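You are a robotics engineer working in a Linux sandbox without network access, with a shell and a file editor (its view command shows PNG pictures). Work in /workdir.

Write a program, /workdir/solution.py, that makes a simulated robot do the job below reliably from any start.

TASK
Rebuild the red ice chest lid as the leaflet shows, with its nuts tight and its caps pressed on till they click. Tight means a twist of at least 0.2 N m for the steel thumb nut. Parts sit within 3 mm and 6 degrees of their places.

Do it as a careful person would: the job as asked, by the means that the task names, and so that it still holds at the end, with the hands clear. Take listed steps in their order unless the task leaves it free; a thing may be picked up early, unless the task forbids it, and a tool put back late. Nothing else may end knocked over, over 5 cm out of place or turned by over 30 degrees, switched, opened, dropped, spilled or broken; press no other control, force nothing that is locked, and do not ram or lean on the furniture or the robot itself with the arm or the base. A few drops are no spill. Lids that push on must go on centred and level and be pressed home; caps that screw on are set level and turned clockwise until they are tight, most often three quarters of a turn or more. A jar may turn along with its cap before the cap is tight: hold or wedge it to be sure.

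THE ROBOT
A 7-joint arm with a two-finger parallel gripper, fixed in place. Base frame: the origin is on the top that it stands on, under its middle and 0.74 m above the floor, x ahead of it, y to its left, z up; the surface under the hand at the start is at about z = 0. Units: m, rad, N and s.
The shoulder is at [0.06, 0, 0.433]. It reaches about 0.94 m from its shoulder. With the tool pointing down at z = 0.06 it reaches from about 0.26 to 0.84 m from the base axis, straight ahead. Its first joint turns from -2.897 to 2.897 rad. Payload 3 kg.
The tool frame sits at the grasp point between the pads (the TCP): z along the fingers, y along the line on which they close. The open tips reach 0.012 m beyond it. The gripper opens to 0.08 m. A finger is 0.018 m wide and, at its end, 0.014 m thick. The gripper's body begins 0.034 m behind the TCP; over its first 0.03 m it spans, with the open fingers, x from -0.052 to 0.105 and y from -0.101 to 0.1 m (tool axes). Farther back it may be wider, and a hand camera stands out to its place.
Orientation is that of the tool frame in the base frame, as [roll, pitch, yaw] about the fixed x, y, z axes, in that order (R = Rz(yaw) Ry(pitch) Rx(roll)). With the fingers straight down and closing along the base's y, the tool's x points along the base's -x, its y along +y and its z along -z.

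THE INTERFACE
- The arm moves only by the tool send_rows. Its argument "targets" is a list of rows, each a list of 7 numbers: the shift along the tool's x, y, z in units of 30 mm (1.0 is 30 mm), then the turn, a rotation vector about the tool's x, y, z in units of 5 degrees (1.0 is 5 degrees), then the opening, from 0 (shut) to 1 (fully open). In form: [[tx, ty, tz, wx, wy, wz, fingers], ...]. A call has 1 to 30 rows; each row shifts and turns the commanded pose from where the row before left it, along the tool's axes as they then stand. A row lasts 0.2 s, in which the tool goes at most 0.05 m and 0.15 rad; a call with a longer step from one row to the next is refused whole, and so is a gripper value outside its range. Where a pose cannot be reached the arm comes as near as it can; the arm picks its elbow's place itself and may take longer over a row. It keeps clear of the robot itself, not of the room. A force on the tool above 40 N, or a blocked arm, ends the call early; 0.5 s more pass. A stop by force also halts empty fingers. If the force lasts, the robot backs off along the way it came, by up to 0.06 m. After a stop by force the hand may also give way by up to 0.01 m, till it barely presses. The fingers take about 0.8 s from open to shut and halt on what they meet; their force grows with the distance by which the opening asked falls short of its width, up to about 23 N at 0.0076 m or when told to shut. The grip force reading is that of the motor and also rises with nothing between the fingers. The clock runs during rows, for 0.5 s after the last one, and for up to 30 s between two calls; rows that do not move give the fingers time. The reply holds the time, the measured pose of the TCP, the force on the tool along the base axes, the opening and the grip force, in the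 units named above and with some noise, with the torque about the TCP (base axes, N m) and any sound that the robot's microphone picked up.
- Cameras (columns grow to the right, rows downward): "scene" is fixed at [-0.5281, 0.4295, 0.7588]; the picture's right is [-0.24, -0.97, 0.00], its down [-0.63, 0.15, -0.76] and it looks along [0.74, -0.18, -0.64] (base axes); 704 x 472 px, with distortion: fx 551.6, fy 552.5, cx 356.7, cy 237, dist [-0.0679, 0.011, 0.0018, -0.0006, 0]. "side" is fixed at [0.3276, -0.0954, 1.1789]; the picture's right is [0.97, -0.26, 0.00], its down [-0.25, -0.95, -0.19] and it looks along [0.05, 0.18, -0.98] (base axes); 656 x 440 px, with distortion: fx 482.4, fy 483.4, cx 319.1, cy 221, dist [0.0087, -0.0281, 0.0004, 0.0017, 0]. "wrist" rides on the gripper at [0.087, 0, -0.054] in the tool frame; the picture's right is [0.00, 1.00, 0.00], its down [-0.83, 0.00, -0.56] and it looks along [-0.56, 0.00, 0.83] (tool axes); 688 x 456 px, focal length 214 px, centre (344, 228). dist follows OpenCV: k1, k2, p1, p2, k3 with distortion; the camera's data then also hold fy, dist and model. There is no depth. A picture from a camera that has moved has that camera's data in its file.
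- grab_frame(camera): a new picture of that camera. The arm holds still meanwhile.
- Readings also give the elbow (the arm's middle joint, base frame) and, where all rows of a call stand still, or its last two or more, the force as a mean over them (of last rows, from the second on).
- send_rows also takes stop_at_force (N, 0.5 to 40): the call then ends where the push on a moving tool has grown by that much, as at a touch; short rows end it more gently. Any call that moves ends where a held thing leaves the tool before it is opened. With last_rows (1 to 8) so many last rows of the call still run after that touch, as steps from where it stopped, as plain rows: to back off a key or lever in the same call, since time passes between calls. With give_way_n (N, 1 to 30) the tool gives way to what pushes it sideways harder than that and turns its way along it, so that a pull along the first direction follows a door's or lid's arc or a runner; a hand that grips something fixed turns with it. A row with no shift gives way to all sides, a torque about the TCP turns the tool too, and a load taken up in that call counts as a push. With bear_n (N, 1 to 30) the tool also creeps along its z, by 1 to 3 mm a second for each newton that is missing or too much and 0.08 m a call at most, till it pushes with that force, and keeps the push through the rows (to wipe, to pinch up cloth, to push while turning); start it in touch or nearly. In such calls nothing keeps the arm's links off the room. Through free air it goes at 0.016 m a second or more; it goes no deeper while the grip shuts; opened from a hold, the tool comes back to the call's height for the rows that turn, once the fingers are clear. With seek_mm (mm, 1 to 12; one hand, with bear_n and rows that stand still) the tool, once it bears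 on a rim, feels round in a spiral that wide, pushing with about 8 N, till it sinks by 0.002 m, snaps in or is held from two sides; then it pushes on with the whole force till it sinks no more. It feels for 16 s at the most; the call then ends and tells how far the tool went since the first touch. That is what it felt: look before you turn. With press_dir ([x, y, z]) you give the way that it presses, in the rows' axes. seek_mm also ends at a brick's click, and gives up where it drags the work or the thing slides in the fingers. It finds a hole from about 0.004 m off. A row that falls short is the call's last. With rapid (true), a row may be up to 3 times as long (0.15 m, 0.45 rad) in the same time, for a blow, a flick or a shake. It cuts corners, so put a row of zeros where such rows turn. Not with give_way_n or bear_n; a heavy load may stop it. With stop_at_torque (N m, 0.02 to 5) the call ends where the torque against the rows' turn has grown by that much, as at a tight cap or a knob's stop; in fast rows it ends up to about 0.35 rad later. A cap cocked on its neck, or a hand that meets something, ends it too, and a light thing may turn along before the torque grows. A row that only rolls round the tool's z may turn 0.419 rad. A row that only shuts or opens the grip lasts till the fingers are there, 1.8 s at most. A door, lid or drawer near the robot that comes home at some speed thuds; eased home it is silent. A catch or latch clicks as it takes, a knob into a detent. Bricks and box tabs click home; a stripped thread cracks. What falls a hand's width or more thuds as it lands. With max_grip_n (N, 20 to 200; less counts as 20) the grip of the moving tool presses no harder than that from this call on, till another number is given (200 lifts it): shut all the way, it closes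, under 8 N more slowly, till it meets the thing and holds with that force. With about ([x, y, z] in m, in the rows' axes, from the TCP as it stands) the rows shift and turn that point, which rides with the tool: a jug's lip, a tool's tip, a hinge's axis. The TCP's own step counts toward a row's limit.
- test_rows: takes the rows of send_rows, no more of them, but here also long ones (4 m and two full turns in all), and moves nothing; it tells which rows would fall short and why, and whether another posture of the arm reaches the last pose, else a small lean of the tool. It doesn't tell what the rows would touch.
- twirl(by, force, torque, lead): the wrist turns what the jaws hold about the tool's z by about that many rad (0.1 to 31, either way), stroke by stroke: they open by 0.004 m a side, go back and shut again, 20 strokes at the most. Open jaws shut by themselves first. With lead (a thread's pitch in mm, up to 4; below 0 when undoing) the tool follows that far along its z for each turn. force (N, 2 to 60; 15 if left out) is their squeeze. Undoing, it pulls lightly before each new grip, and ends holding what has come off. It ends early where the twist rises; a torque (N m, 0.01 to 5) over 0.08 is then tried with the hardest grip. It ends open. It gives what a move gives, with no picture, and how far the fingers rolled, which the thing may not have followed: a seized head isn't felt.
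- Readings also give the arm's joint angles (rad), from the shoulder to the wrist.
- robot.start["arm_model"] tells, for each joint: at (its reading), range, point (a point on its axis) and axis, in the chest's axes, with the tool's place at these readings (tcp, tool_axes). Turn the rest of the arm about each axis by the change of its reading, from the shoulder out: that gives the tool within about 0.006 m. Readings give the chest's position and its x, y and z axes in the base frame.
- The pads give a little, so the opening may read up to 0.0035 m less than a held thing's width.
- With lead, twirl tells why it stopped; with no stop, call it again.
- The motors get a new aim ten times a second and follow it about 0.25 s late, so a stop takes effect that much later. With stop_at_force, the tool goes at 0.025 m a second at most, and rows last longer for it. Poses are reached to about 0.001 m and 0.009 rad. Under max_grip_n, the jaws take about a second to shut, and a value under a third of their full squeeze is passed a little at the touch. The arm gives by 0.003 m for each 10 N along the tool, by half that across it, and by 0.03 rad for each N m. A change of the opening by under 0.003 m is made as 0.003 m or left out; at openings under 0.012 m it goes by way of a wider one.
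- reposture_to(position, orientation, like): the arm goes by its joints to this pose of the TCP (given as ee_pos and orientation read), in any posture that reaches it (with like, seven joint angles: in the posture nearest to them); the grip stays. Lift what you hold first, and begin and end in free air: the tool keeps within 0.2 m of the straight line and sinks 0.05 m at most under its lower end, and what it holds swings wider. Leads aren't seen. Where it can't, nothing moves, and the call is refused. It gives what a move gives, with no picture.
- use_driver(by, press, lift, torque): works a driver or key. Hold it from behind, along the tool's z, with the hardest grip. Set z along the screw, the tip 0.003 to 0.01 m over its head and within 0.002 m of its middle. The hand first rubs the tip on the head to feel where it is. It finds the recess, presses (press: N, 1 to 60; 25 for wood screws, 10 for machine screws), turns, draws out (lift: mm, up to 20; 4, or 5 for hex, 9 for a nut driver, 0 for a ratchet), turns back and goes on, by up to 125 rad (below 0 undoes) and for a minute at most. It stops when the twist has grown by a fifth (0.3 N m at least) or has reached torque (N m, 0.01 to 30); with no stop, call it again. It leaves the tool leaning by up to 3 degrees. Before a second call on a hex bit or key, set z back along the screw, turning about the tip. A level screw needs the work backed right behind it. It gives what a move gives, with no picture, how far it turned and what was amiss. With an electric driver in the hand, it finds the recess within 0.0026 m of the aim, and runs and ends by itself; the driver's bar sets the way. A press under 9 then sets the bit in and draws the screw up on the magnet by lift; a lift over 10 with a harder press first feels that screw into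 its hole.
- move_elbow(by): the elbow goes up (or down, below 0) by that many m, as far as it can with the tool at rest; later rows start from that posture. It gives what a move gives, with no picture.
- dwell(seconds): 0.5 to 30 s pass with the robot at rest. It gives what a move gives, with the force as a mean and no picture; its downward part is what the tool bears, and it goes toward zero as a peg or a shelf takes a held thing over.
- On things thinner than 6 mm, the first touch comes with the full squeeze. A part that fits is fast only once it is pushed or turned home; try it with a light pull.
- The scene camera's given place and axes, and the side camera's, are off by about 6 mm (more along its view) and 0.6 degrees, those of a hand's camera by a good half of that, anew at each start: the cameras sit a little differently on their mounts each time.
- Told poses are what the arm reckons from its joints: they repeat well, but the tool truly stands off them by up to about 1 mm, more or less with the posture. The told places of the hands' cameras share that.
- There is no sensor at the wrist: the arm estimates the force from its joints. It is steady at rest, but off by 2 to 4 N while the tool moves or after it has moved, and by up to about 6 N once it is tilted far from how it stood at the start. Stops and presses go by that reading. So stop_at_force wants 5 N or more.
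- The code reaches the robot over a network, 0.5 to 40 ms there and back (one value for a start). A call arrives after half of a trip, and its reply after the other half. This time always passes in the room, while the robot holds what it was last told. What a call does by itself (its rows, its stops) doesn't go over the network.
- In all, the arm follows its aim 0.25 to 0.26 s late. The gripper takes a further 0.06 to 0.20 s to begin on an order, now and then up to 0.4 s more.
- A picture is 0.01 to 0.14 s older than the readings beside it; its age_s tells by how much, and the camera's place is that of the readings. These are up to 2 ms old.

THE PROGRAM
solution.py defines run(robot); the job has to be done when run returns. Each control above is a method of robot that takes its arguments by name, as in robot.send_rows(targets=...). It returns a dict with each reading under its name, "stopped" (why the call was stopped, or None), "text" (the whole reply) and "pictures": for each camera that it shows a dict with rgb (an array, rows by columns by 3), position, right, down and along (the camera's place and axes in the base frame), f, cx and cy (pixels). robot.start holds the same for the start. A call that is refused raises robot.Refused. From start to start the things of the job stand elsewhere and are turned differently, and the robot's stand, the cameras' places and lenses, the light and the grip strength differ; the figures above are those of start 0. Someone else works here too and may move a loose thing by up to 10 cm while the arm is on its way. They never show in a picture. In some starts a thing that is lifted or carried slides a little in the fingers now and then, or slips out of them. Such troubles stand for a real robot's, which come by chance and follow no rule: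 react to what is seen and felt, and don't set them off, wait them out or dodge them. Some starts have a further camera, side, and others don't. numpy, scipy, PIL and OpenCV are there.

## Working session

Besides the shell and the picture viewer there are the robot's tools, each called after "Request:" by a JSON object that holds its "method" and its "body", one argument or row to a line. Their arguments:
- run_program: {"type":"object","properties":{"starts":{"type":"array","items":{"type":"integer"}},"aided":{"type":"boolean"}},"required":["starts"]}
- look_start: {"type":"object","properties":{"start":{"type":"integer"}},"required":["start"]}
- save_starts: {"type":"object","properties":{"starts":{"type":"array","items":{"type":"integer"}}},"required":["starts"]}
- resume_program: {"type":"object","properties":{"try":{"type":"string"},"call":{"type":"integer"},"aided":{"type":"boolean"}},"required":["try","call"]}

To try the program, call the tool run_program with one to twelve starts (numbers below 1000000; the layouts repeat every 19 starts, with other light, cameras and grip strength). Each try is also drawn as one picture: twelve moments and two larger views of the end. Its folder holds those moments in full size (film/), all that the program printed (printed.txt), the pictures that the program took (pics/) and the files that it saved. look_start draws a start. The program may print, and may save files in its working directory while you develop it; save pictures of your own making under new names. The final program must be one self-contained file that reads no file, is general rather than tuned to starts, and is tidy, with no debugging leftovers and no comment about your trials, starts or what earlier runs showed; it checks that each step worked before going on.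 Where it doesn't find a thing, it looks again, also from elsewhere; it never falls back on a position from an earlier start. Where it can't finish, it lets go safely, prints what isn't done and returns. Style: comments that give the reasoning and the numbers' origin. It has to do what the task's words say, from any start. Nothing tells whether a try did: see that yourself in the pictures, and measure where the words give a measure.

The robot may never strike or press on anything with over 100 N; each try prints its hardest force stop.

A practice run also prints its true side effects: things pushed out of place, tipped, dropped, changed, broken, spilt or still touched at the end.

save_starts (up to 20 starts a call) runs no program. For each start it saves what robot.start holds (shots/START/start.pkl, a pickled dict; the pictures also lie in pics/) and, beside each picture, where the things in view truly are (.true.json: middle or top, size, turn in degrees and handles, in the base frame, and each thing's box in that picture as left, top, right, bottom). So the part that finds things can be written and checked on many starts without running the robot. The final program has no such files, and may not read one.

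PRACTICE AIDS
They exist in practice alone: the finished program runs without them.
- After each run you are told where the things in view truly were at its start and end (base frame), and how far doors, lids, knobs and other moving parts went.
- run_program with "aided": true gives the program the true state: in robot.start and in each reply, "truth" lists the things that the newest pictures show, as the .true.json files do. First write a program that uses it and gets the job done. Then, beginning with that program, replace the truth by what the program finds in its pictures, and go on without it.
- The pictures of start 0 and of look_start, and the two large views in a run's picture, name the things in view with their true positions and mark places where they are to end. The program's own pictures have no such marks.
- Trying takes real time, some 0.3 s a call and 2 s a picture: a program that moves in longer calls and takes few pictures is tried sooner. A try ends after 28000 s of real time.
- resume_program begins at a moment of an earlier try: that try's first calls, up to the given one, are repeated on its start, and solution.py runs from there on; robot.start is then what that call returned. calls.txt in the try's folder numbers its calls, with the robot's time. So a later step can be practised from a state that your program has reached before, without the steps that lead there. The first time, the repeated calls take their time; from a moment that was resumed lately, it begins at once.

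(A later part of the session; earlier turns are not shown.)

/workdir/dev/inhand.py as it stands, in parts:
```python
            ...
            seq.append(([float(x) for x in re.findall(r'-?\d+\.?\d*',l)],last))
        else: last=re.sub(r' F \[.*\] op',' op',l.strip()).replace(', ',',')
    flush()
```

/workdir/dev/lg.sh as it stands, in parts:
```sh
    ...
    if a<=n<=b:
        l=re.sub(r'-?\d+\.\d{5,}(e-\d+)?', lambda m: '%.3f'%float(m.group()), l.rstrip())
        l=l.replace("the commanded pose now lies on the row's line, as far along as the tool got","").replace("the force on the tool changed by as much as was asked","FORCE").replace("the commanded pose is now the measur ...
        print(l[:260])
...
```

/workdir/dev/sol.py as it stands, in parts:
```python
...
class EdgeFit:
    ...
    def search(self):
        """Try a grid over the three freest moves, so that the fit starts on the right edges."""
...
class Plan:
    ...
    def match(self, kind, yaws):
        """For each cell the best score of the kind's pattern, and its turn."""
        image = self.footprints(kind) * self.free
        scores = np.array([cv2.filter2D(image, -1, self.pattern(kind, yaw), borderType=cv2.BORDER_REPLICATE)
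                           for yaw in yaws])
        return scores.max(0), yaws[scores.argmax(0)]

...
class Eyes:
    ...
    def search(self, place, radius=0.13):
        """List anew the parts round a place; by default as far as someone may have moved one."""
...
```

```bash
cd /workdir; cat > dev/ln.sh <<'E'
#!/bin/bash
# ln.sh run from to : shows lines from..to of a log
sed -n "$2,$3p" /workdir/runs/$1/log.txt | python3 -c "
import sys,re
for l in sys.stdin:
    l=re.sub(r'-?\d+\.\d{5,}(e-\d+)?', lambda m: '%.3f'%float(m.group()), l.rstrip())
    l=l.replace(\"the commanded pose now lies on the row's line, as far along as the tool got\",'').replace('the force on the tool changed by as much as was asked','FORCE').replace('the commanded pose is now the measured one','').replace('send_rows','rows').replace('reposture_to','repo').replace(', ',',').replace('-0.0,','0,').replace('0.0,','0,')
    print(l[:${4:-230}])
"
E
bash dev/ln.sh 020_start64 468 536 | grep -v "0,0,0,0,0,0,32"; bash dev/ln.sh 020_start64 118 165 | grep -v inhandx; bash dev/ln.sh 020_start58 170 183
```

```text
279 t438 rows [0.3,-0.7,42.7,0,0,0.1,0,3] -> [-0.0027,-0.3252,0.0674] F [-0.2,1.4,-0.8] T [-0.21,-0.03,0.04] op 0.0241 27.7
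   inhand [-0.1  0.7 -0.2] yaw -21.7 tilt 0
280 t439 rows [0,0,8.8,0,0,0,0,3] 6 -> [-0.0029,-0.3249,0.061] F [-1.1,0.6,-1.7] T [0.21,-0.21,-0.01] op 0.0238 28.4 <<stopped in row 3: FORCE; >>
   inhand [-0.4 -0.1  0.4] yaw -22.6 tilt 0
# down [0.13 0.4  0.7 ]
# down [0.13 0.4  0.7 ]
# down [0.13 0.4  0.7 ]
# down [0.13 0.4  0.7 ]
281 test_rows [0,0,0,0,0,-190,0,9] every row is in reach
282 test_rows [0,0,0,0,0,120,0,6] every row is in reach
# room -180.000 110.000
284 t443 rows [0,0,0.7,0,0,-180,32.0,9] -> [-0.0029,-0.325,0.0606] F [-0.6,0,-0.8] T [0.14,-0.02,-0.08] op 0.0319 0.1
285 t444 rows [0,0,0,0,0,0,0,1] 200 -> [-0.003,-0.325,0.0605] F [-0.01,-0.2,-0.41] T [0.1,0.05,-0.1] op 0.0238 27.9
286 t447 rows [0,0,0,0,0,290,0,13] 0.3 -> [-0.0028,-0.3254,0.0595] F [2.2,0.5,-1.9] T [0.11,0.2,-0.27] op 0.0238 28.2
288 t451 rows [0,0,0.8,0,0,-290,32.0,14] -> [-0.0029,-0.3253,0.0588] F [-0.2,0.7,-1.4] T [-0.08,0.03,-0.07] op 0.0319 0.0
289 t452 rows [0,0,0,0,0,0,0,1] 200 -> [-0.0026,-0.3252,0.0588] F [0.15,0.36,-2.0] T [-0.09,-0.09,-0.03] op 0.0241 28.1
290 t456 rows [0,0,0,0,0,290,0,13] 0.3 -> [-0.0026,-0.3252,0.0586] F [1.4,-0.8,-0.3] T [0.27,0.08,-0.2] op 0.0241 29.1
292 t462 rows [0,0,0.8,0,0,-290,32.0,14] -> [-0.0024,-0.3258,0.0589] F [-0.3,0.8,-1.8] T [0.01,-0.01,-0.08] op 0.0322 0.0
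293 t462 rows [0,0,0,0,0,0,0,1] 200 -> [-0.0026,-0.3256,0.0588] F [-0.53,1.0,-1.78] T [-0.01,-0.04,-0.12] op 0.0238 27.5
294 t466 rows [0,0,0,0,0,290,0,13] 0.3 -> [-0.0027,-0.3251,0.0583] F [-1.8,-0.7,-0.8] T [0.09,-0.13,-0.23] op 0.0238 28.2
296 t470 rows [0,0,0.8,0,0,-290,32.0,14] -> [-0.0034,-0.3252,0.0578] F [-1.0,0.2,-0.1] T [-0.07,-0.05,-0.26] op 0.0316 0.1
297 t471 rows [0,0,0,0,0,0,0,1] 200 -> [-0.0032,-0.3252,0.0577] F [-0.55,0.31,0.1] T [-0.12,-0.03,-0.19] op 0.0238 27.9
298 t475 rows [0,0,0,0,0,290,0,13] 0.3 -> [-0.0027,-0.3251,0.0575] F [-2.1,1.0,-2.0] T [0.08,-0.32,0.01] op 0.0238 28.0
300 t480 rows [0,0,0.8,0,0,-290,32.0,14] -> [-0.0026,-0.3251,0.0569] F [0.1,0.3,-2.2] T [-0.18,-0.09,-0.03] op 0.0319 0.2
301 t481 rows [0,0,0,0,0,0,0,1] 200 -> [-0.0028,-0.3249,0.0568] F [-0.58,0.34,-1.51] T [-0.15,-0.1,-0.02] op 0.0241 28.4
302 t484 rows [0,0,0,0,0,290,0,13] 0.3 -> [-0.0035,-0.3253,0.0561] F [0.7,-0.2,0.5] T [0.08,0.06,-0.22] op 0.0241 28.1
304 t489 rows [0,0,0.8,0,0,-290,32.0,14] -> [-0.0041,-0.3255,0.056] F [-0.8,1.8,-2.1] T [-0.04,0,-0.16] op 0.0322 0.2
305 t490 rows [0,0,0,0,0,0,0,1] 200 -> [-0.0026,-0.3254,0.0559] F [-0.1,2.23,-2.36] T [-0.1,-0.16,-0.19] op 0.0238 27.5
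306 t493 rows [0,0,0,0,0,290,0,13] 0.3 -> [-0.0036,-0.3252,0.0558] F [-0.7,1.7,-0.9] T [0.05,-0.33,-0.17] op 0.0238 27.5
308 t498 rows [0,0,0.7,0,0,-290,32.0,14] -> [-0.0033,-0.3252,0.0551] F [0.8,3.3,-1.4] T [-0.31,0.01,-0.12] op 0.0316 0.1
309 t500 rows [0,0,0,0,0,0,0,1] 200 -> [-0.0033,-0.3253,0.0552] F [0.17,2.27,-0.81] T [-0.28,-0.14,-0.1] op 0.0241 28.7
310 t503 rows [0,0,0,0,0,290,0,13] 0.3 -> [-0.0028,-0.3248,0.0546] F [-0.3,1.1,-2.3] T [-0.03,-0.13,-0.25] op 0.0238 28.8
312 t508 rows [0,0,0,0,0,-290,32.0,14] -> [-0.0037,-0.3248,0.0555] F [0.9,-0.2,0.2] T [0.15,0.12,-0.21] op 0.0319 0.1
313 t509 rows [0,0,0,0,0,0,0,1] 200 -> [-0.0034,-0.3248,0.0555] F [1.79,-0.16,0.46] T [0.17,0.15,-0.23] op 0.0241 28.2
314 t511 rows [0,0,0,0,0,290,0,13] 0.3 -> [-0.0037,-0.3248,0.0552] F [-0.7,-0.3,2.3] T [0.01,-0.19,-0.06] op 0.0241 27.4 <<stopped in row 7: the torque grew by the amount asked; >>
316 t514 rows [0,0,-0.4,0,0,-115.0,32.0,7] -> [-0.0034,-0.3248,0.0554] F [-1.3,1.5,0.1] T [-0.11,-0.21,-0.34] op 0.0322 0.0
317 t515 rows [0,0,0,0,0,0,0,1] 200 -> [-0.0036,-0.3248,0.0554] F [-2.0,1.86,0.44] T [-0.11,-0.26,-0.29] op 0.0238 28.3
318 t516 rows [0,0,0,0,0,290,0,13] 0.3 -> [-0.0027,-0.3249,0.0551] F [-0.2,-0.3,2.8] T [0.23,-0.06,-0.17] op 0.0238 27.9 <<stopped in row 3: the torque grew by the amount asked; >>
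320 t519 rows [0,0,-0.5,0,0,-41.0,32.0,3] -> [-0.003,-0.3247,0.0551] F [0.3,1.7,-0.5] T [-0.11,0.06,-0.16] op 0.0316 0.0
321 t520 rows [0,0,0,0,0,0,0,1] 200 -> [-0.0025,-0.3248,0.0553] F [-0.89,0.97,-0.49] T [0.07,-0.34,-0.2] op 0.0241 28.1
322 t521 rows [0,0,0,0,0,290,0,13] 0.3 -> [-0.0025,-0.3245,0.0546] F [-1.8,0.9,-0.3] T [0,-0.3,-0.29] op 0.0238 28.2 <<stopped in row 3: the torque grew by the amount asked; >>
324 t523 rows [0,0,-1.0,0,0,-21.3,32.0,2] -> [-0.0032,-0.3244,0.0557] F [-1.0,1.6,-0.2] T [-0.13,-0.19,-0.24] op 0.0316 0.0
325 t524 rows [0,0,0,0,0,0,0,1] 200 -> [-0.003,-0.3245,0.0557] F [-0.69,1.09,0.38] T [-0.07,-0.36,-0.18] op 0.0238 27.8
326 t525 rows [0,0,0,0,0,290,0,13] 0.3 -> [-0.0026,-0.3238,0.0551] F [1.3,0.6,2.8] T [-0.05,-0.21,0.14] op 0.0238 28.1 <<stopped in row 3: the torque grew by the amount asked; >>
328 t527 rows [0,0,-0.5,0,0,-20.8,32.0,2] -> [-0.003,-0.3244,0.0565] F [-0.2,0.2,-1.3] T [-0.06,0.02,-0.4] op 0.0316 0.0
329 t528 rows [0,0,0,0,0,0,0,1] 200 -> [-0.003,-0.3244,0.0563] F [-1.16,0.31,-1.16] T [-0.16,0.03,-0.19] op 0.0241 27.9
330 t530 rows [0,0,0,0,0,290,0,13] 0.3 -> [-0.0024,-0.3239,0.0558] F [0.1,3.7,1.9] T [0.08,-0.08,-0.1] op 0.0238 28.2 <<stopped in row 3: the torque grew by the amount asked; >>
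332 t532 rows [0,0,0.2,0,0,-20.1,32.0,2] -> [-0.0024,-0.3242,0.0564] F [-0.5,0.6,-1.9] T [0.12,0.07,-0.17] op 0.0316 0.1
333 t533 rows [0,0,0,0,0,0,0,1] 200 -> [-0.0023,-0.3244,0.0554] F [-1.44,1.35,-1.76] T [0.19,-0.09,-0.12] op 0.0238 27.9
334 t537 rows [0,0,0,0,0,290,0,13] 0.3 -> [-0.0019,-0.3245,0.0559] F [-0.1,0.7,0.2] T [0.07,-0.13,-0.23] op 0.0 21.7 <<stopped in row 13: the held thing left the tool; >>
336 t542 rows [0,0,0.3,0,0,-277.1,32.0,14] -> [-0.0018,-0.3251,0.0568] F [-1.0,0.3,2.1] T [-0.07,-0.01,-0.23] op 0.0322 0.1
337 t543 rows [0,0,0,0,0,0,0,1] 200 -> [-0.002,-0.3242,0.0563] F [-0.84,1.26,1.11] T [0.21,-0.18,-0.16] op 0.0 22.1
##  the nut came off its stud; trying again
338 t549 rows [0.3,-0.5,-54.7,0.4,-0.4,179.9,0,27] -> [-0.0017,-0.3247,0.1094] F [0.4,2.0,-2.1] T [-0.18,0.02,-0.24] op 0.0 22.1 <<heard: thud,thud,thud,thud>>
339 t550 rows [0,0,0,0,0,0,80,1] -> [-0.0018,-0.3247,0.1092] F [0.47,2.01,-2.04] T [-0.18,0.02,-0.24] op 0.0801 0.0
76 t147 rows [0,0,0,0,0,0,30,1] -> [0.2651,-0.2501,0.0715] F [0.34,1.17,-0.89] T [0.01,0,-0.22] op 0.0302 0.0
77 t149 repo [0.275,-0.175,0.091] -> [0.2758,-0.1751,0.0908] F [0.2,-1.3,-1.3] T [0.15,-0.17,-0.13] op 0.0302 0.0 q [-0.26,0.44,-0.04,2.82,1.23,-0.07,1.09]
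78 t152 repo [0.261,-0.01,0.101] -> [0.2609,-0.0107,0.1014] F [1.4,0.2,-0.7] T [0.09,-0.01,0.02] op 0.0302 0.0 q [0.4,0.38,-0.13,2.82,2.39,0.07,1.03]
79 grab_frame pic 17
# shell 0.91 243 [-0.32  0.34 -0.03  0.09] [0.06 0.08 0.08 0.78]
80 t153 rows [-0.3,-0.3,40,0,0,0,30,2] -> [0.2602,-0.0105,0.0612] F [-0.7,1.3,-0.2] T [0.07,-0.15,-0.15] op 0.0302 0.1
81 t155 rows [0,0,35.0,0,0,0,30,2] 6 -> [0.2603,-0.0101,0.0256] F [1.3,1.5,-2.6] T [-0.15,0.18,-0.11] op 0.0302 0.0
82 t156 rows [0,0,0,0,0,0,0,1] 200 -> [0.2603,-0.01,0.0256] F [1.32,1.99,-2.02] T [-0.3,-0.19,-0.1] op 0.016 28.2
83 t157 rows [0,0,-50,0,0,0,0,3] -> [0.2599,-0.0102,0.0765] F [0,0.1,-7.4] T [0.16,-0.06,-0.19] op 0.016 27.6
   inhand [-0.  -0.2  0.4] yaw 0.1 tilt 0
84 t159 repo [0.34,-0.01,0.097] -> [0.3405,-0.0105,0.0974] F [-0.9,3.0,-7.3] T [-0.26,-0.09,-0.12] op 0.016 28.2 q [-0.06,0.46,0.27,2.64,2.03,-0.13,1.3]
   inhand [-0.6  0.5  0.3] yaw 0.0 tilt 0
85 t161 repo [0.311,-0.278,0.087] -> [0.3116,-0.2788,0.0876] F [-0.5,1.2,-7.7] T [-0.27,-0.04,-0.25] op 0.016 28.6 q [-0.77,0.49,0.12,2.63,1.03,-0.06,0.66]
   inhand [-0.8 -0.5  0.5] yaw 0.4 tilt 3
86 t163 repo [0.084,-0.4,0.076] -> [0.0834,-0.3999,0.0752] F [0.6,0.6,-6.2] T [0.19,-0.03,-0.18] op 0.0157 28.6 q [-1.52,0.52,0.01,2.62,0.03,0,0.04]
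   inhand [-0.2  0.6  7.1] yaw 0.5 tilt 0
87 t164 rows [0.1,0,34.0,0,0,0,0,3] -> [0.0841,-0.3997,0.042] F [-0.8,0.5,-7.6] T [-0.18,0,-0.06] op 0.0157 28.3
   inhand [-0.4  0.9  6.9] yaw 0.6 tilt 0
88 t166 rows [0,0,17.5,0,0,0,0,6] 6 -> [0.0847,-0.4004,0.0328] F [-0.1,-0.3,-7.4] T [0.08,0.08,-0.03] op 0.0157 28.2 <<stopped in row 6: FORCE; >>
   inhand [-0.7  0.3  6.7] yaw 0.6 tilt 0
# down [ 0.7  -0.88  7.2 ]
89 t167 rows [0,0,-2.0,0,0,0,0,1] -> [0.0842,-0.3994,0.0336] F [-0.9,1.3,-7.3] T [-0.23,0.02,-0.05] op 0.0157 28.1
   inhand [-0.7 -0.2  6.5] yaw 0.6 tilt 0
90 t168 rows [0,0,10.7,0,0,0,0,4] 10 -> [0.0844,-0.3999,0.0327] F [1.0,0.9,-7.6] T [-0.1,0.13,-0.15] op 0.0157 27.7 <<stopped in row 3: FORCE; >>
   inhand [-0.2  0.6  6.6] yaw 0.6 tilt 0
# down [ 0.4  -0.38  7.1 ]
91 t185 rows [0,0,0,0,0,0,0,5] 10 3 [0.003,-0.003,1.0] -> [0.0846,-0.4025,0.0326] F [0.12,1.25,0.23] T [-0.18,0.11,0.03] op 0.0157 28.2 <<the tool went since the first touch: [0.0001,-0.0025,-0.0001]>>
   inhand [-0.6  0.4  6.5] yaw 0.0 tilt 0
# down [ 0.6  -2.98  7.  ]
92 t202 rows [0,0,0,0,0,0,0,5] 10 6 [0.004,-0.001,1.0] -> [0.0787,-0.4018,0.0324] F [0,1.37,0.21] T [-0.26,-0.17,-0.03] op 0.0157 27.6 <<the tool went since the first touch: [-0.0056,0.0007,0.0]>>
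   inhand [-0.3  0.3  6.3] yaw 0.4 tilt 0
# down [-5.3  -2.28  6.8 ]
93 t203 rows [0,0,0,0,0,0,22.0,1] -> [0.0786,-0.4017,0.0325] F [-0.65,1.31,-3.16] T [-0.15,-0.06,-0.07] op 0.0218 0.1
   inhand [-0.4  0.4  6.4] yaw 0.4 tilt 0
94 t204 rows [-0.1,0,-16.6,0,0,0,22.0,1] -> [0.0786,-0.4009,0.0461] F [-0.3,1.5,-2.4] T [-0.12,-0.09,-0.2] op 0.0218 0.0
95 t205 rows [0,0,0,0,0,0,0,1] -> [0.0786,-0.4009,0.046] F [-0.33,1.47,-2.28] T [-0.13,-0.09,-0.2] op 0.0 22.2
96 t206 rows [-0.3,0,0,0,0,0,0,1] -> [0.0786,-0.4009,0.046] F [-0.3,1.5,-2.3] T [-0.12,-0.1,-0.18] op 0.0 21.3
97 t207 rows [0.1,0,13.8,0,0,0,0,7] 8 -> [0.0784,-0.4014,0.0381] F [0.3,0,-1.6] T [-0.01,0.16,0.09] op 0.0 21.9 <<stopped in row 7: FORCE; >>
# pressed [-0.3   0.67  0.1 ]
98 t208 rows [0.2,0,-10.9,0,0,0,0,1] -> [0.0784,-0.4011,0.0488] F [0.3,0.6,-1.4] T [0.14,-0.05,-0.14] op 0.0 22.1
99 t209 rows [0,0,0,0,0,0,22.0,1] -> [0.0784,-0.4011,0.0487] F [0.23,0.57,-1.36] T [0.16,-0.06,-0.14] op 0.0221 0.0
100 t210 rows [2.2,5.3,-26.6,0,0.2,-0.1,22.0,2] -> [0.0843,-0.3982,0.0751] F [-0.9,0.7,-2.0] T [-0.11,-0.16,-0.23] op 0.0221 0.1
101 t215 repo [0.083,-0.429,0.115] -> [0.0838,-0.4291,0.1156] F [0.6,0.7,-2.7] T [0.11,0,-0.21] op 0.0221 0.0 q [-1.57,0.47,0.04,2.35,-0.01,0.68,-3.09]
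102 grab_frame pic 18
103 t220 repo [0.085,-0.434,0.113] -> [0.0842,-0.4343,0.1136] F [-0.2,0,-3.2] T [0.31,-0.03,-0.09] op 0.0221 0.0 q [-1.54,0.48,0.02,2.33,0.01,0.68,0.04]
104 grab_frame pic 19
# follow 0.79 439 [-4.56 -2.61] -0.221
# TRUTH lid shell [-4.98 -2.63 22.  ] 0.0 0 [0,0.043]
# ===== long foam cpu 36
99 t154 rows [0,0,0,0,0,0,65.3,1] -> [0.3602,-0.2599,0.0908] F [0.7,-0.34,-0.81] T [0.1,-0.07,0.02] op 0.0653 0.0
100 t156 repo [0.443,-0.429,0.103] -> [0.443,-0.4293,0.1039] F [-0.1,2.4,0.5] T [0.12,0.06,-0.02] op 0.0653 0.1 q [-0.37,0.72,-0.43,2.19,-0.19,0.09,-0.36]
101 grab_frame pic 25
# inspect [('long foam',0.73,70),('short foam',0.47,37)] [ 1.3  -0.61  0.  ]
102 t157 rows [-2.2,-0.4,40.1,0,1.0,2.8,65.3,2] -> [0.4428,-0.4431,0.0659] F [0.4,1.7,1.5] T [0.06,-0.12,-0.02] op 0.0653 0.0
103 t159 rows [0,0,35.0,0,0,0,65.3,2] 6 -> [0.4409,-0.455,0.0326] F [1.3,1.8,2.6] T [0.14,0.1,-0.13] op 0.0653 0.0
104 grab_frame pic 26
# last look 0.81 72 [ 0.29 -0.29  0.  ]
105 t161 rows [0,0,0,0,0,0,0,1] 22 -> [0.4421,-0.4551,0.0354] F [-0.07,1.59,6.28] T [0.27,-0.2,-0.17] op 0.0 18.0
106 t163 rows [0,0,0,0,0,0,65.3,1] -> [0.4421,-0.4551,0.0352] F [-0.59,0.69,2.05] T [0.23,-0.19,-0.1] op 0.0653 0.1
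##  the fingers closed to 0 mm on the long foam; trying again
107 t164 rows [0,0,-75.0,0,0,0,65.3,4] -> [0.4455,-0.4299,0.1036] F [1.5,-0.3,0.6] T [0.22,0.03,-0.14] op 0.0653 0.0
108 t165 rows [0,0,0,0,0,0,80,1] -> [0.4456,-0.43,0.1036] F [1.54,-0.45,0.7] T [0.26,0.04,-0.14] op 0.08 0.1
```

```bash
cd /workdir; ls runs; grep -h "twirl" runs/*/log.txt | cut -c1-330 | head -70
```

```text
002_start17
003_start17
004_start17
005_start17
006_start7
007_start1
008_start17
008_start3
009_start3
010_start19
010_start20
010_start21
010_start22
010_start24
010_start25
010_start26
010_start27
011_start17
012_start17
013_start17
014_start17
015_start17
016_start29
017_start29
017_start38
017_start39
017_start40
017_start42
017_start46
017_start49
017_start56
018_start46
019_start46
020_start58
020_start64
174 twirl {'by': 12.0, 'force': 15, 'torque': 0.3, 'lead': 1.5} -> [0.3359, -0.2246, 0.0575] F [0.72, -0.3, -0.03] T [0.05, 0.0, -0.02] op 0.0378 0.0 q  
175 twirl {'by': 12.0, 'force': 15, 'torque': 0.3, 'lead': 1.5} -> [0.3359, -0.2246, 0.0563] F [0.3, -0.28, 0.51] T [0.03, -0.09, -0.07] op 0.0378 0.1 q  
176 twirl {'by': 12.0, 'force': 15, 'torque': 0.3, 'lead': 1.5} -> [0.3355, -0.2238, 0.0546] F [1.55, 0.47, -0.11] T [0.0, 0.26, 0.12] op 0.0378 0.1 q  
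205 twirl {'by': 12.0, 'force': 15, 'torque': 0.3, 'lead': 1.5} -> [0.3358, -0.3945, 0.0598] F [-0.1, 0.21, 0.45] T [-0.12, -0.23, 0.01] op 0.0378 0.1 q  
206 twirl {'by': 12.0, 'force': 15, 'torque': 0.3, 'lead': 1.5} -> [0.3359, -0.395, 0.0579] F [0.24, -0.07, 0.76] T [0.1, -0.03, 0.0] op 0.0378 0.1 q  
207 twirl {'by': 12.0, 'force': 15, 'torque': 0.3, 'lead': 1.5} -> [0.3362, -0.3947, 0.055] F [0.83, 0.45, 0.67] T [-0.05, 0.05, -0.08] op 0.0378 0.1 q  
236 twirl {'by': 12.0, 'force': 15, 'torque': 0.3, 'lead': 1.5} -> [0.1822, -0.3086, 0.0591] F [0.07, -0.66, 0.81] T [0.12, 0.06, -0.15] op 0.0378 0.0 q  
237 twirl {'by': 12.0, 'force': 15, 'torque': 0.3, 'lead': 1.5} -> [0.1825, -0.309, 0.0575] F [0.75, 0.27, -0.58] T [-0.18, 0.0, -0.15] op 0.0378 0.2 q  
238 twirl {'by': 12.0, 'force': 15, 'torque': 0.3, 'lead': 1.5} -> [0.1818, -0.3087, 0.0557] F [1.12, 1.03, -0.06] T [-0.02, 0.08, -0.2] op 0.0378 0.0 q  
1 t243 twirl 3.0 15 0.3 3.0 -> [0.3375, -0.225, 0.06] F [1.61, -0.4, 0.37] T [0.22, 0.22, -0.09] op 0.0378 0.1 <<fingers rolled: 3.002 | strokes: 2>>
2 t266 twirl 3.0 15 0.3 3.0 -> [0.3373, -0.2245, 0.0592] F [0.83, -0.51, -0.27] T [-0.09, -0.04, 0.1] op 0.0378 0.1 <<fingers rolled: 3.002 | strokes: 3>>
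49 t328 twirl 1.0 25 0.2 1.0 -> [0.3384, -0.2262, 0.0505] F [-0.87, -0.78, -0.12] T [0.1, -0.06, -0.2] op 0.0378 0.1 <<fingers rolled: 0.035 | strokes: 2 | stopped: the twist at the wrist rose to the torque asked for>>
50 t336 twirl 1.0 25 0.3 1.0 -> [0.3386, -0.2262, 0.0506] F [-0.17, 0.58, -0.56] T [-0.08, -0.04, -0.06] op 0.0378 0.1 <<fingers rolled: 0.995 | strokes: 1>>
51 t349 twirl 1.0 25 0.4 1.0 -> [0.3387, -0.2266, 0.0509] F [-0.64, 0.1, 0.32] T [-0.01, -0.12, 0.0] op 0.0372 0.1 <<fingers rolled: 0.995 | strokes: 1>>
52 t362 twirl 1.0 25 0.6 1.0 -> [0.3381, -0.2267, 0.0506] F [1.25, -0.35, 0.32] T [0.11, 0.12, -0.06] op 0.0384 0.1 <<fingers rolled: 0.995 | strokes: 1>>
514 t775 twirl 0.4 25 0.21 1.0 -> [0.1246, 0.3382, 0.0551] F [-0.4, 1.72, 1.25] T [-0.33, 0.03, -0.05] op 0.0377 0.0 <<fingers rolled: 0.017 | strokes: 2 | stopped: the twist at the wrist rose to the torque asked for>>
577 t886 twirl 0.4 25 0.21 1.0 -> [0.2943, 0.3382, 0.0552] F [-1.55, 0.66, 1.41] T [-0.05, -0.2, 0.0] op 0.0377 0.1 <<fingers rolled: 0.017 | strokes: 2 | stopped: the twist at the wrist rose to the torque asked for>>
267 t441 twirl 0.4 25 0.21 1.0 -> [0.4766, -0.3357, 0.0555] F [0.12, 0.97, 2.47] T [-0.1, 0.1, -0.03] op 0.0377 0.2 <<fingers rolled: 0.227 | strokes: 2 | stopped: the twist at the wrist rose to the torque asked for>>
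341 t556 twirl 0.4 25 0.21 1.0 -> [0.306, -0.3372, 0.0554] F [1.01, 1.08, 0.61] T [-0.12, 0.14, 0.02] op 0.0377 0.1 <<fingers rolled: 0.401 | strokes: 1>>
356 t597 twirl 0.4 25 0.21 1.0 -> [0.306, -0.3371, 0.056] F [0.52, 0.59, 1.66] T [0.01, 0.18, 0.09] op 0.0377 0.0 <<fingers rolled: 0.017 | strokes: 2 | stopped: the twist at the wrist rose to the torque asked for>>
430 t717 twirl 0.4 25 0.21 1.0 -> [0.3921, -0.1829, 0.0553] F [1.22, 0.51, 0.77] T [-0.09, 0.15, 0.0] op 0.0377 0.0 <<fingers rolled: 0.227 | strokes: 2 | stopped: the twist at the wrist rose to the torque asked for>>
544 t914 twirl 0.4 25 0.21 1.0 -> [0.4777, -0.3352, 0.0553] F [0.43, -0.79, -0.19] T [0.09, -0.09, -0.13] op 0.0384 0.1 <<stops so far: 1, the hardest at 40 N | fingers rolled: 0.401 | strokes: 2>>
563 t957 twirl 0.4 25 0.21 1.0 -> [0.4769, -0.3357, 0.056] F [-1.08, -0.66, 0.09] T [0.15, -0.01, -0.17] op 0.0376 0.1 <<stops so far: 1, the hardest at 40 N | fingers rolled: 0.0 | strokes: 2 | stopped: the twist at the wrist rose to the torque asked for>>
629 t1070 twirl 0.4 25 0.21 1.0 -> [0.3053, -0.3364, 0.0549] F [-0.04, -0.91, 0.72] T [0.37, -0.09, -0.09] op 0.0376 0.0 <<stops so far: 1, the hardest at 40 N | fingers rolled: 0.209 | strokes: 2 | stopped: the twist at the wrist rose to the torque asked for>>
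704 t1193 twirl 0.4 25 0.21 1.0 -> [0.392, -0.1824, 0.0555] F [-1.57, 0.15, 0.49] T [0.09, -0.15, 0.02] op 0.0376 0.0 <<stops so far: 1, the hardest at 40 N | fingers rolled: 0.017 | strokes: 2 | stopped: the twist at the wrist rose to the torque asked for>>
320 t484 twirl 0.4 25 0.21 1.0 -> [0.399, 0.079, 0.0548] F [2.32, -1.97, -1.7] T [-0.11, 0.31, -0.11] op 0.0377 0.2 <<fingers rolled: 0.401 | strokes: 1>>
331 t518 twirl 0.4 25 0.21 1.0 -> [0.3996, 0.0798, 0.0556] F [0.2, -1.89, 0.25] T [0.22, -0.01, 0.18] op 0.0377 0.0 <<fingers rolled: 0.157 | strokes: 2 | stopped: the twist at the wrist rose to the torque asked for>>
399 t621 twirl 0.4 25 0.21 1.0 -> [0.5173, -0.0433, 0.0557] F [0.55, 0.53, -0.58] T [-0.34, 0.07, 0.15] op 0.037 0.1 <<fingers rolled: 0.401 | strokes: 1>>
406 t641 twirl 0.4 25 0.21 1.0 -> [0.5177, -0.0429, 0.056] F [3.1, -2.18, -1.1] T [0.02, 0.17, -0.16] op 0.0377 0.1 <<fingers rolled: 0.017 | strokes: 2 | stopped: the twist at the wrist rose to the torque asked for>>
472 t741 twirl 0.4 25 0.21 1.0 -> [0.3478, -0.089, 0.0562] F [1.84, -1.1, 1.44] T [-0.09, 0.14, -0.09] op 0.0382 0.0 <<fingers rolled: 0.401 | strokes: 1>>
491 t793 twirl 0.4 25 0.21 1.0 -> [0.3472, -0.089, 0.0562] F [1.59, -1.38, -0.13] T [0.18, 0.24, 0.06] op 0.0377 0.0 <<fingers rolled: 0.401 | strokes: 2>>
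498 t807 twirl 0.4 25 0.21 1.0 -> [0.3476, -0.0889, 0.056] F [2.81, -1.09, -1.64] T [-0.1, 0.18, -0.06] op 0.0377 0.0 <<fingers rolled: 0.401 | strokes: 1>>
```

```bash
cd /workdir; python3 - <<'E'
import glob,re
for f in sorted(glob.glob('runs/01[5-9]*/log.txt')):
    seq=[];out=[]
    for l in open(f):
        m=re.match(r'\d+ t\d+ send_rows \[([^\]]*)\] 0\.(\d+) ->',l)
        if m:
            a=float(m.group(1).split(',')[5]); s=re.search(r'stopped in row (\d+)',l); n=int(m.group(1).split(',')[7])
            seq.append(f"{a:.0f}" if not s else f"*{s.group(1)}/{n}")
        if 'twirl' in l and seq:
            print(f.split('/')[1],' '.join(seq)); seq=[]
E
```

```text
015_start17 286 286 286 286 286 286 286 17 *3/3 17 *3/3 17 17 17 17 17 17 17 17 *3/3 17 17 17
017_start38 290 290 290 290 290 290 290 *11/13
017_start38 290 290 290 290 290 290 290 *9/13
017_start39 290 290 290 290 290 290 290 *11/13
017_start39 290 290 290 290 290 290 290 *10/13
017_start39 290 290 290
017_start39 290 290 290 290 290 290 290 *8/13
017_start42 290 290 290 290 290 290 290 *8/13
017_start42 *5/13 290 290 *5/13
017_start42 *3/13 290 290 290 290 290 290 290 *6/13
017_start42 290 290 290 290 290 290 290 *11/13
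017_start46 290 290 290 290 *5/13 290 290 *5/13
017_start46 *13/13 *13/13
017_start46 290 290 290 290 *3/13 290 290 290 *12/13
017_start46 *6/13
017_start46 290 290 290 *11/13 290 290 290 *4/13
017_start46 290 290 290 290
017_start46 *4/13
```

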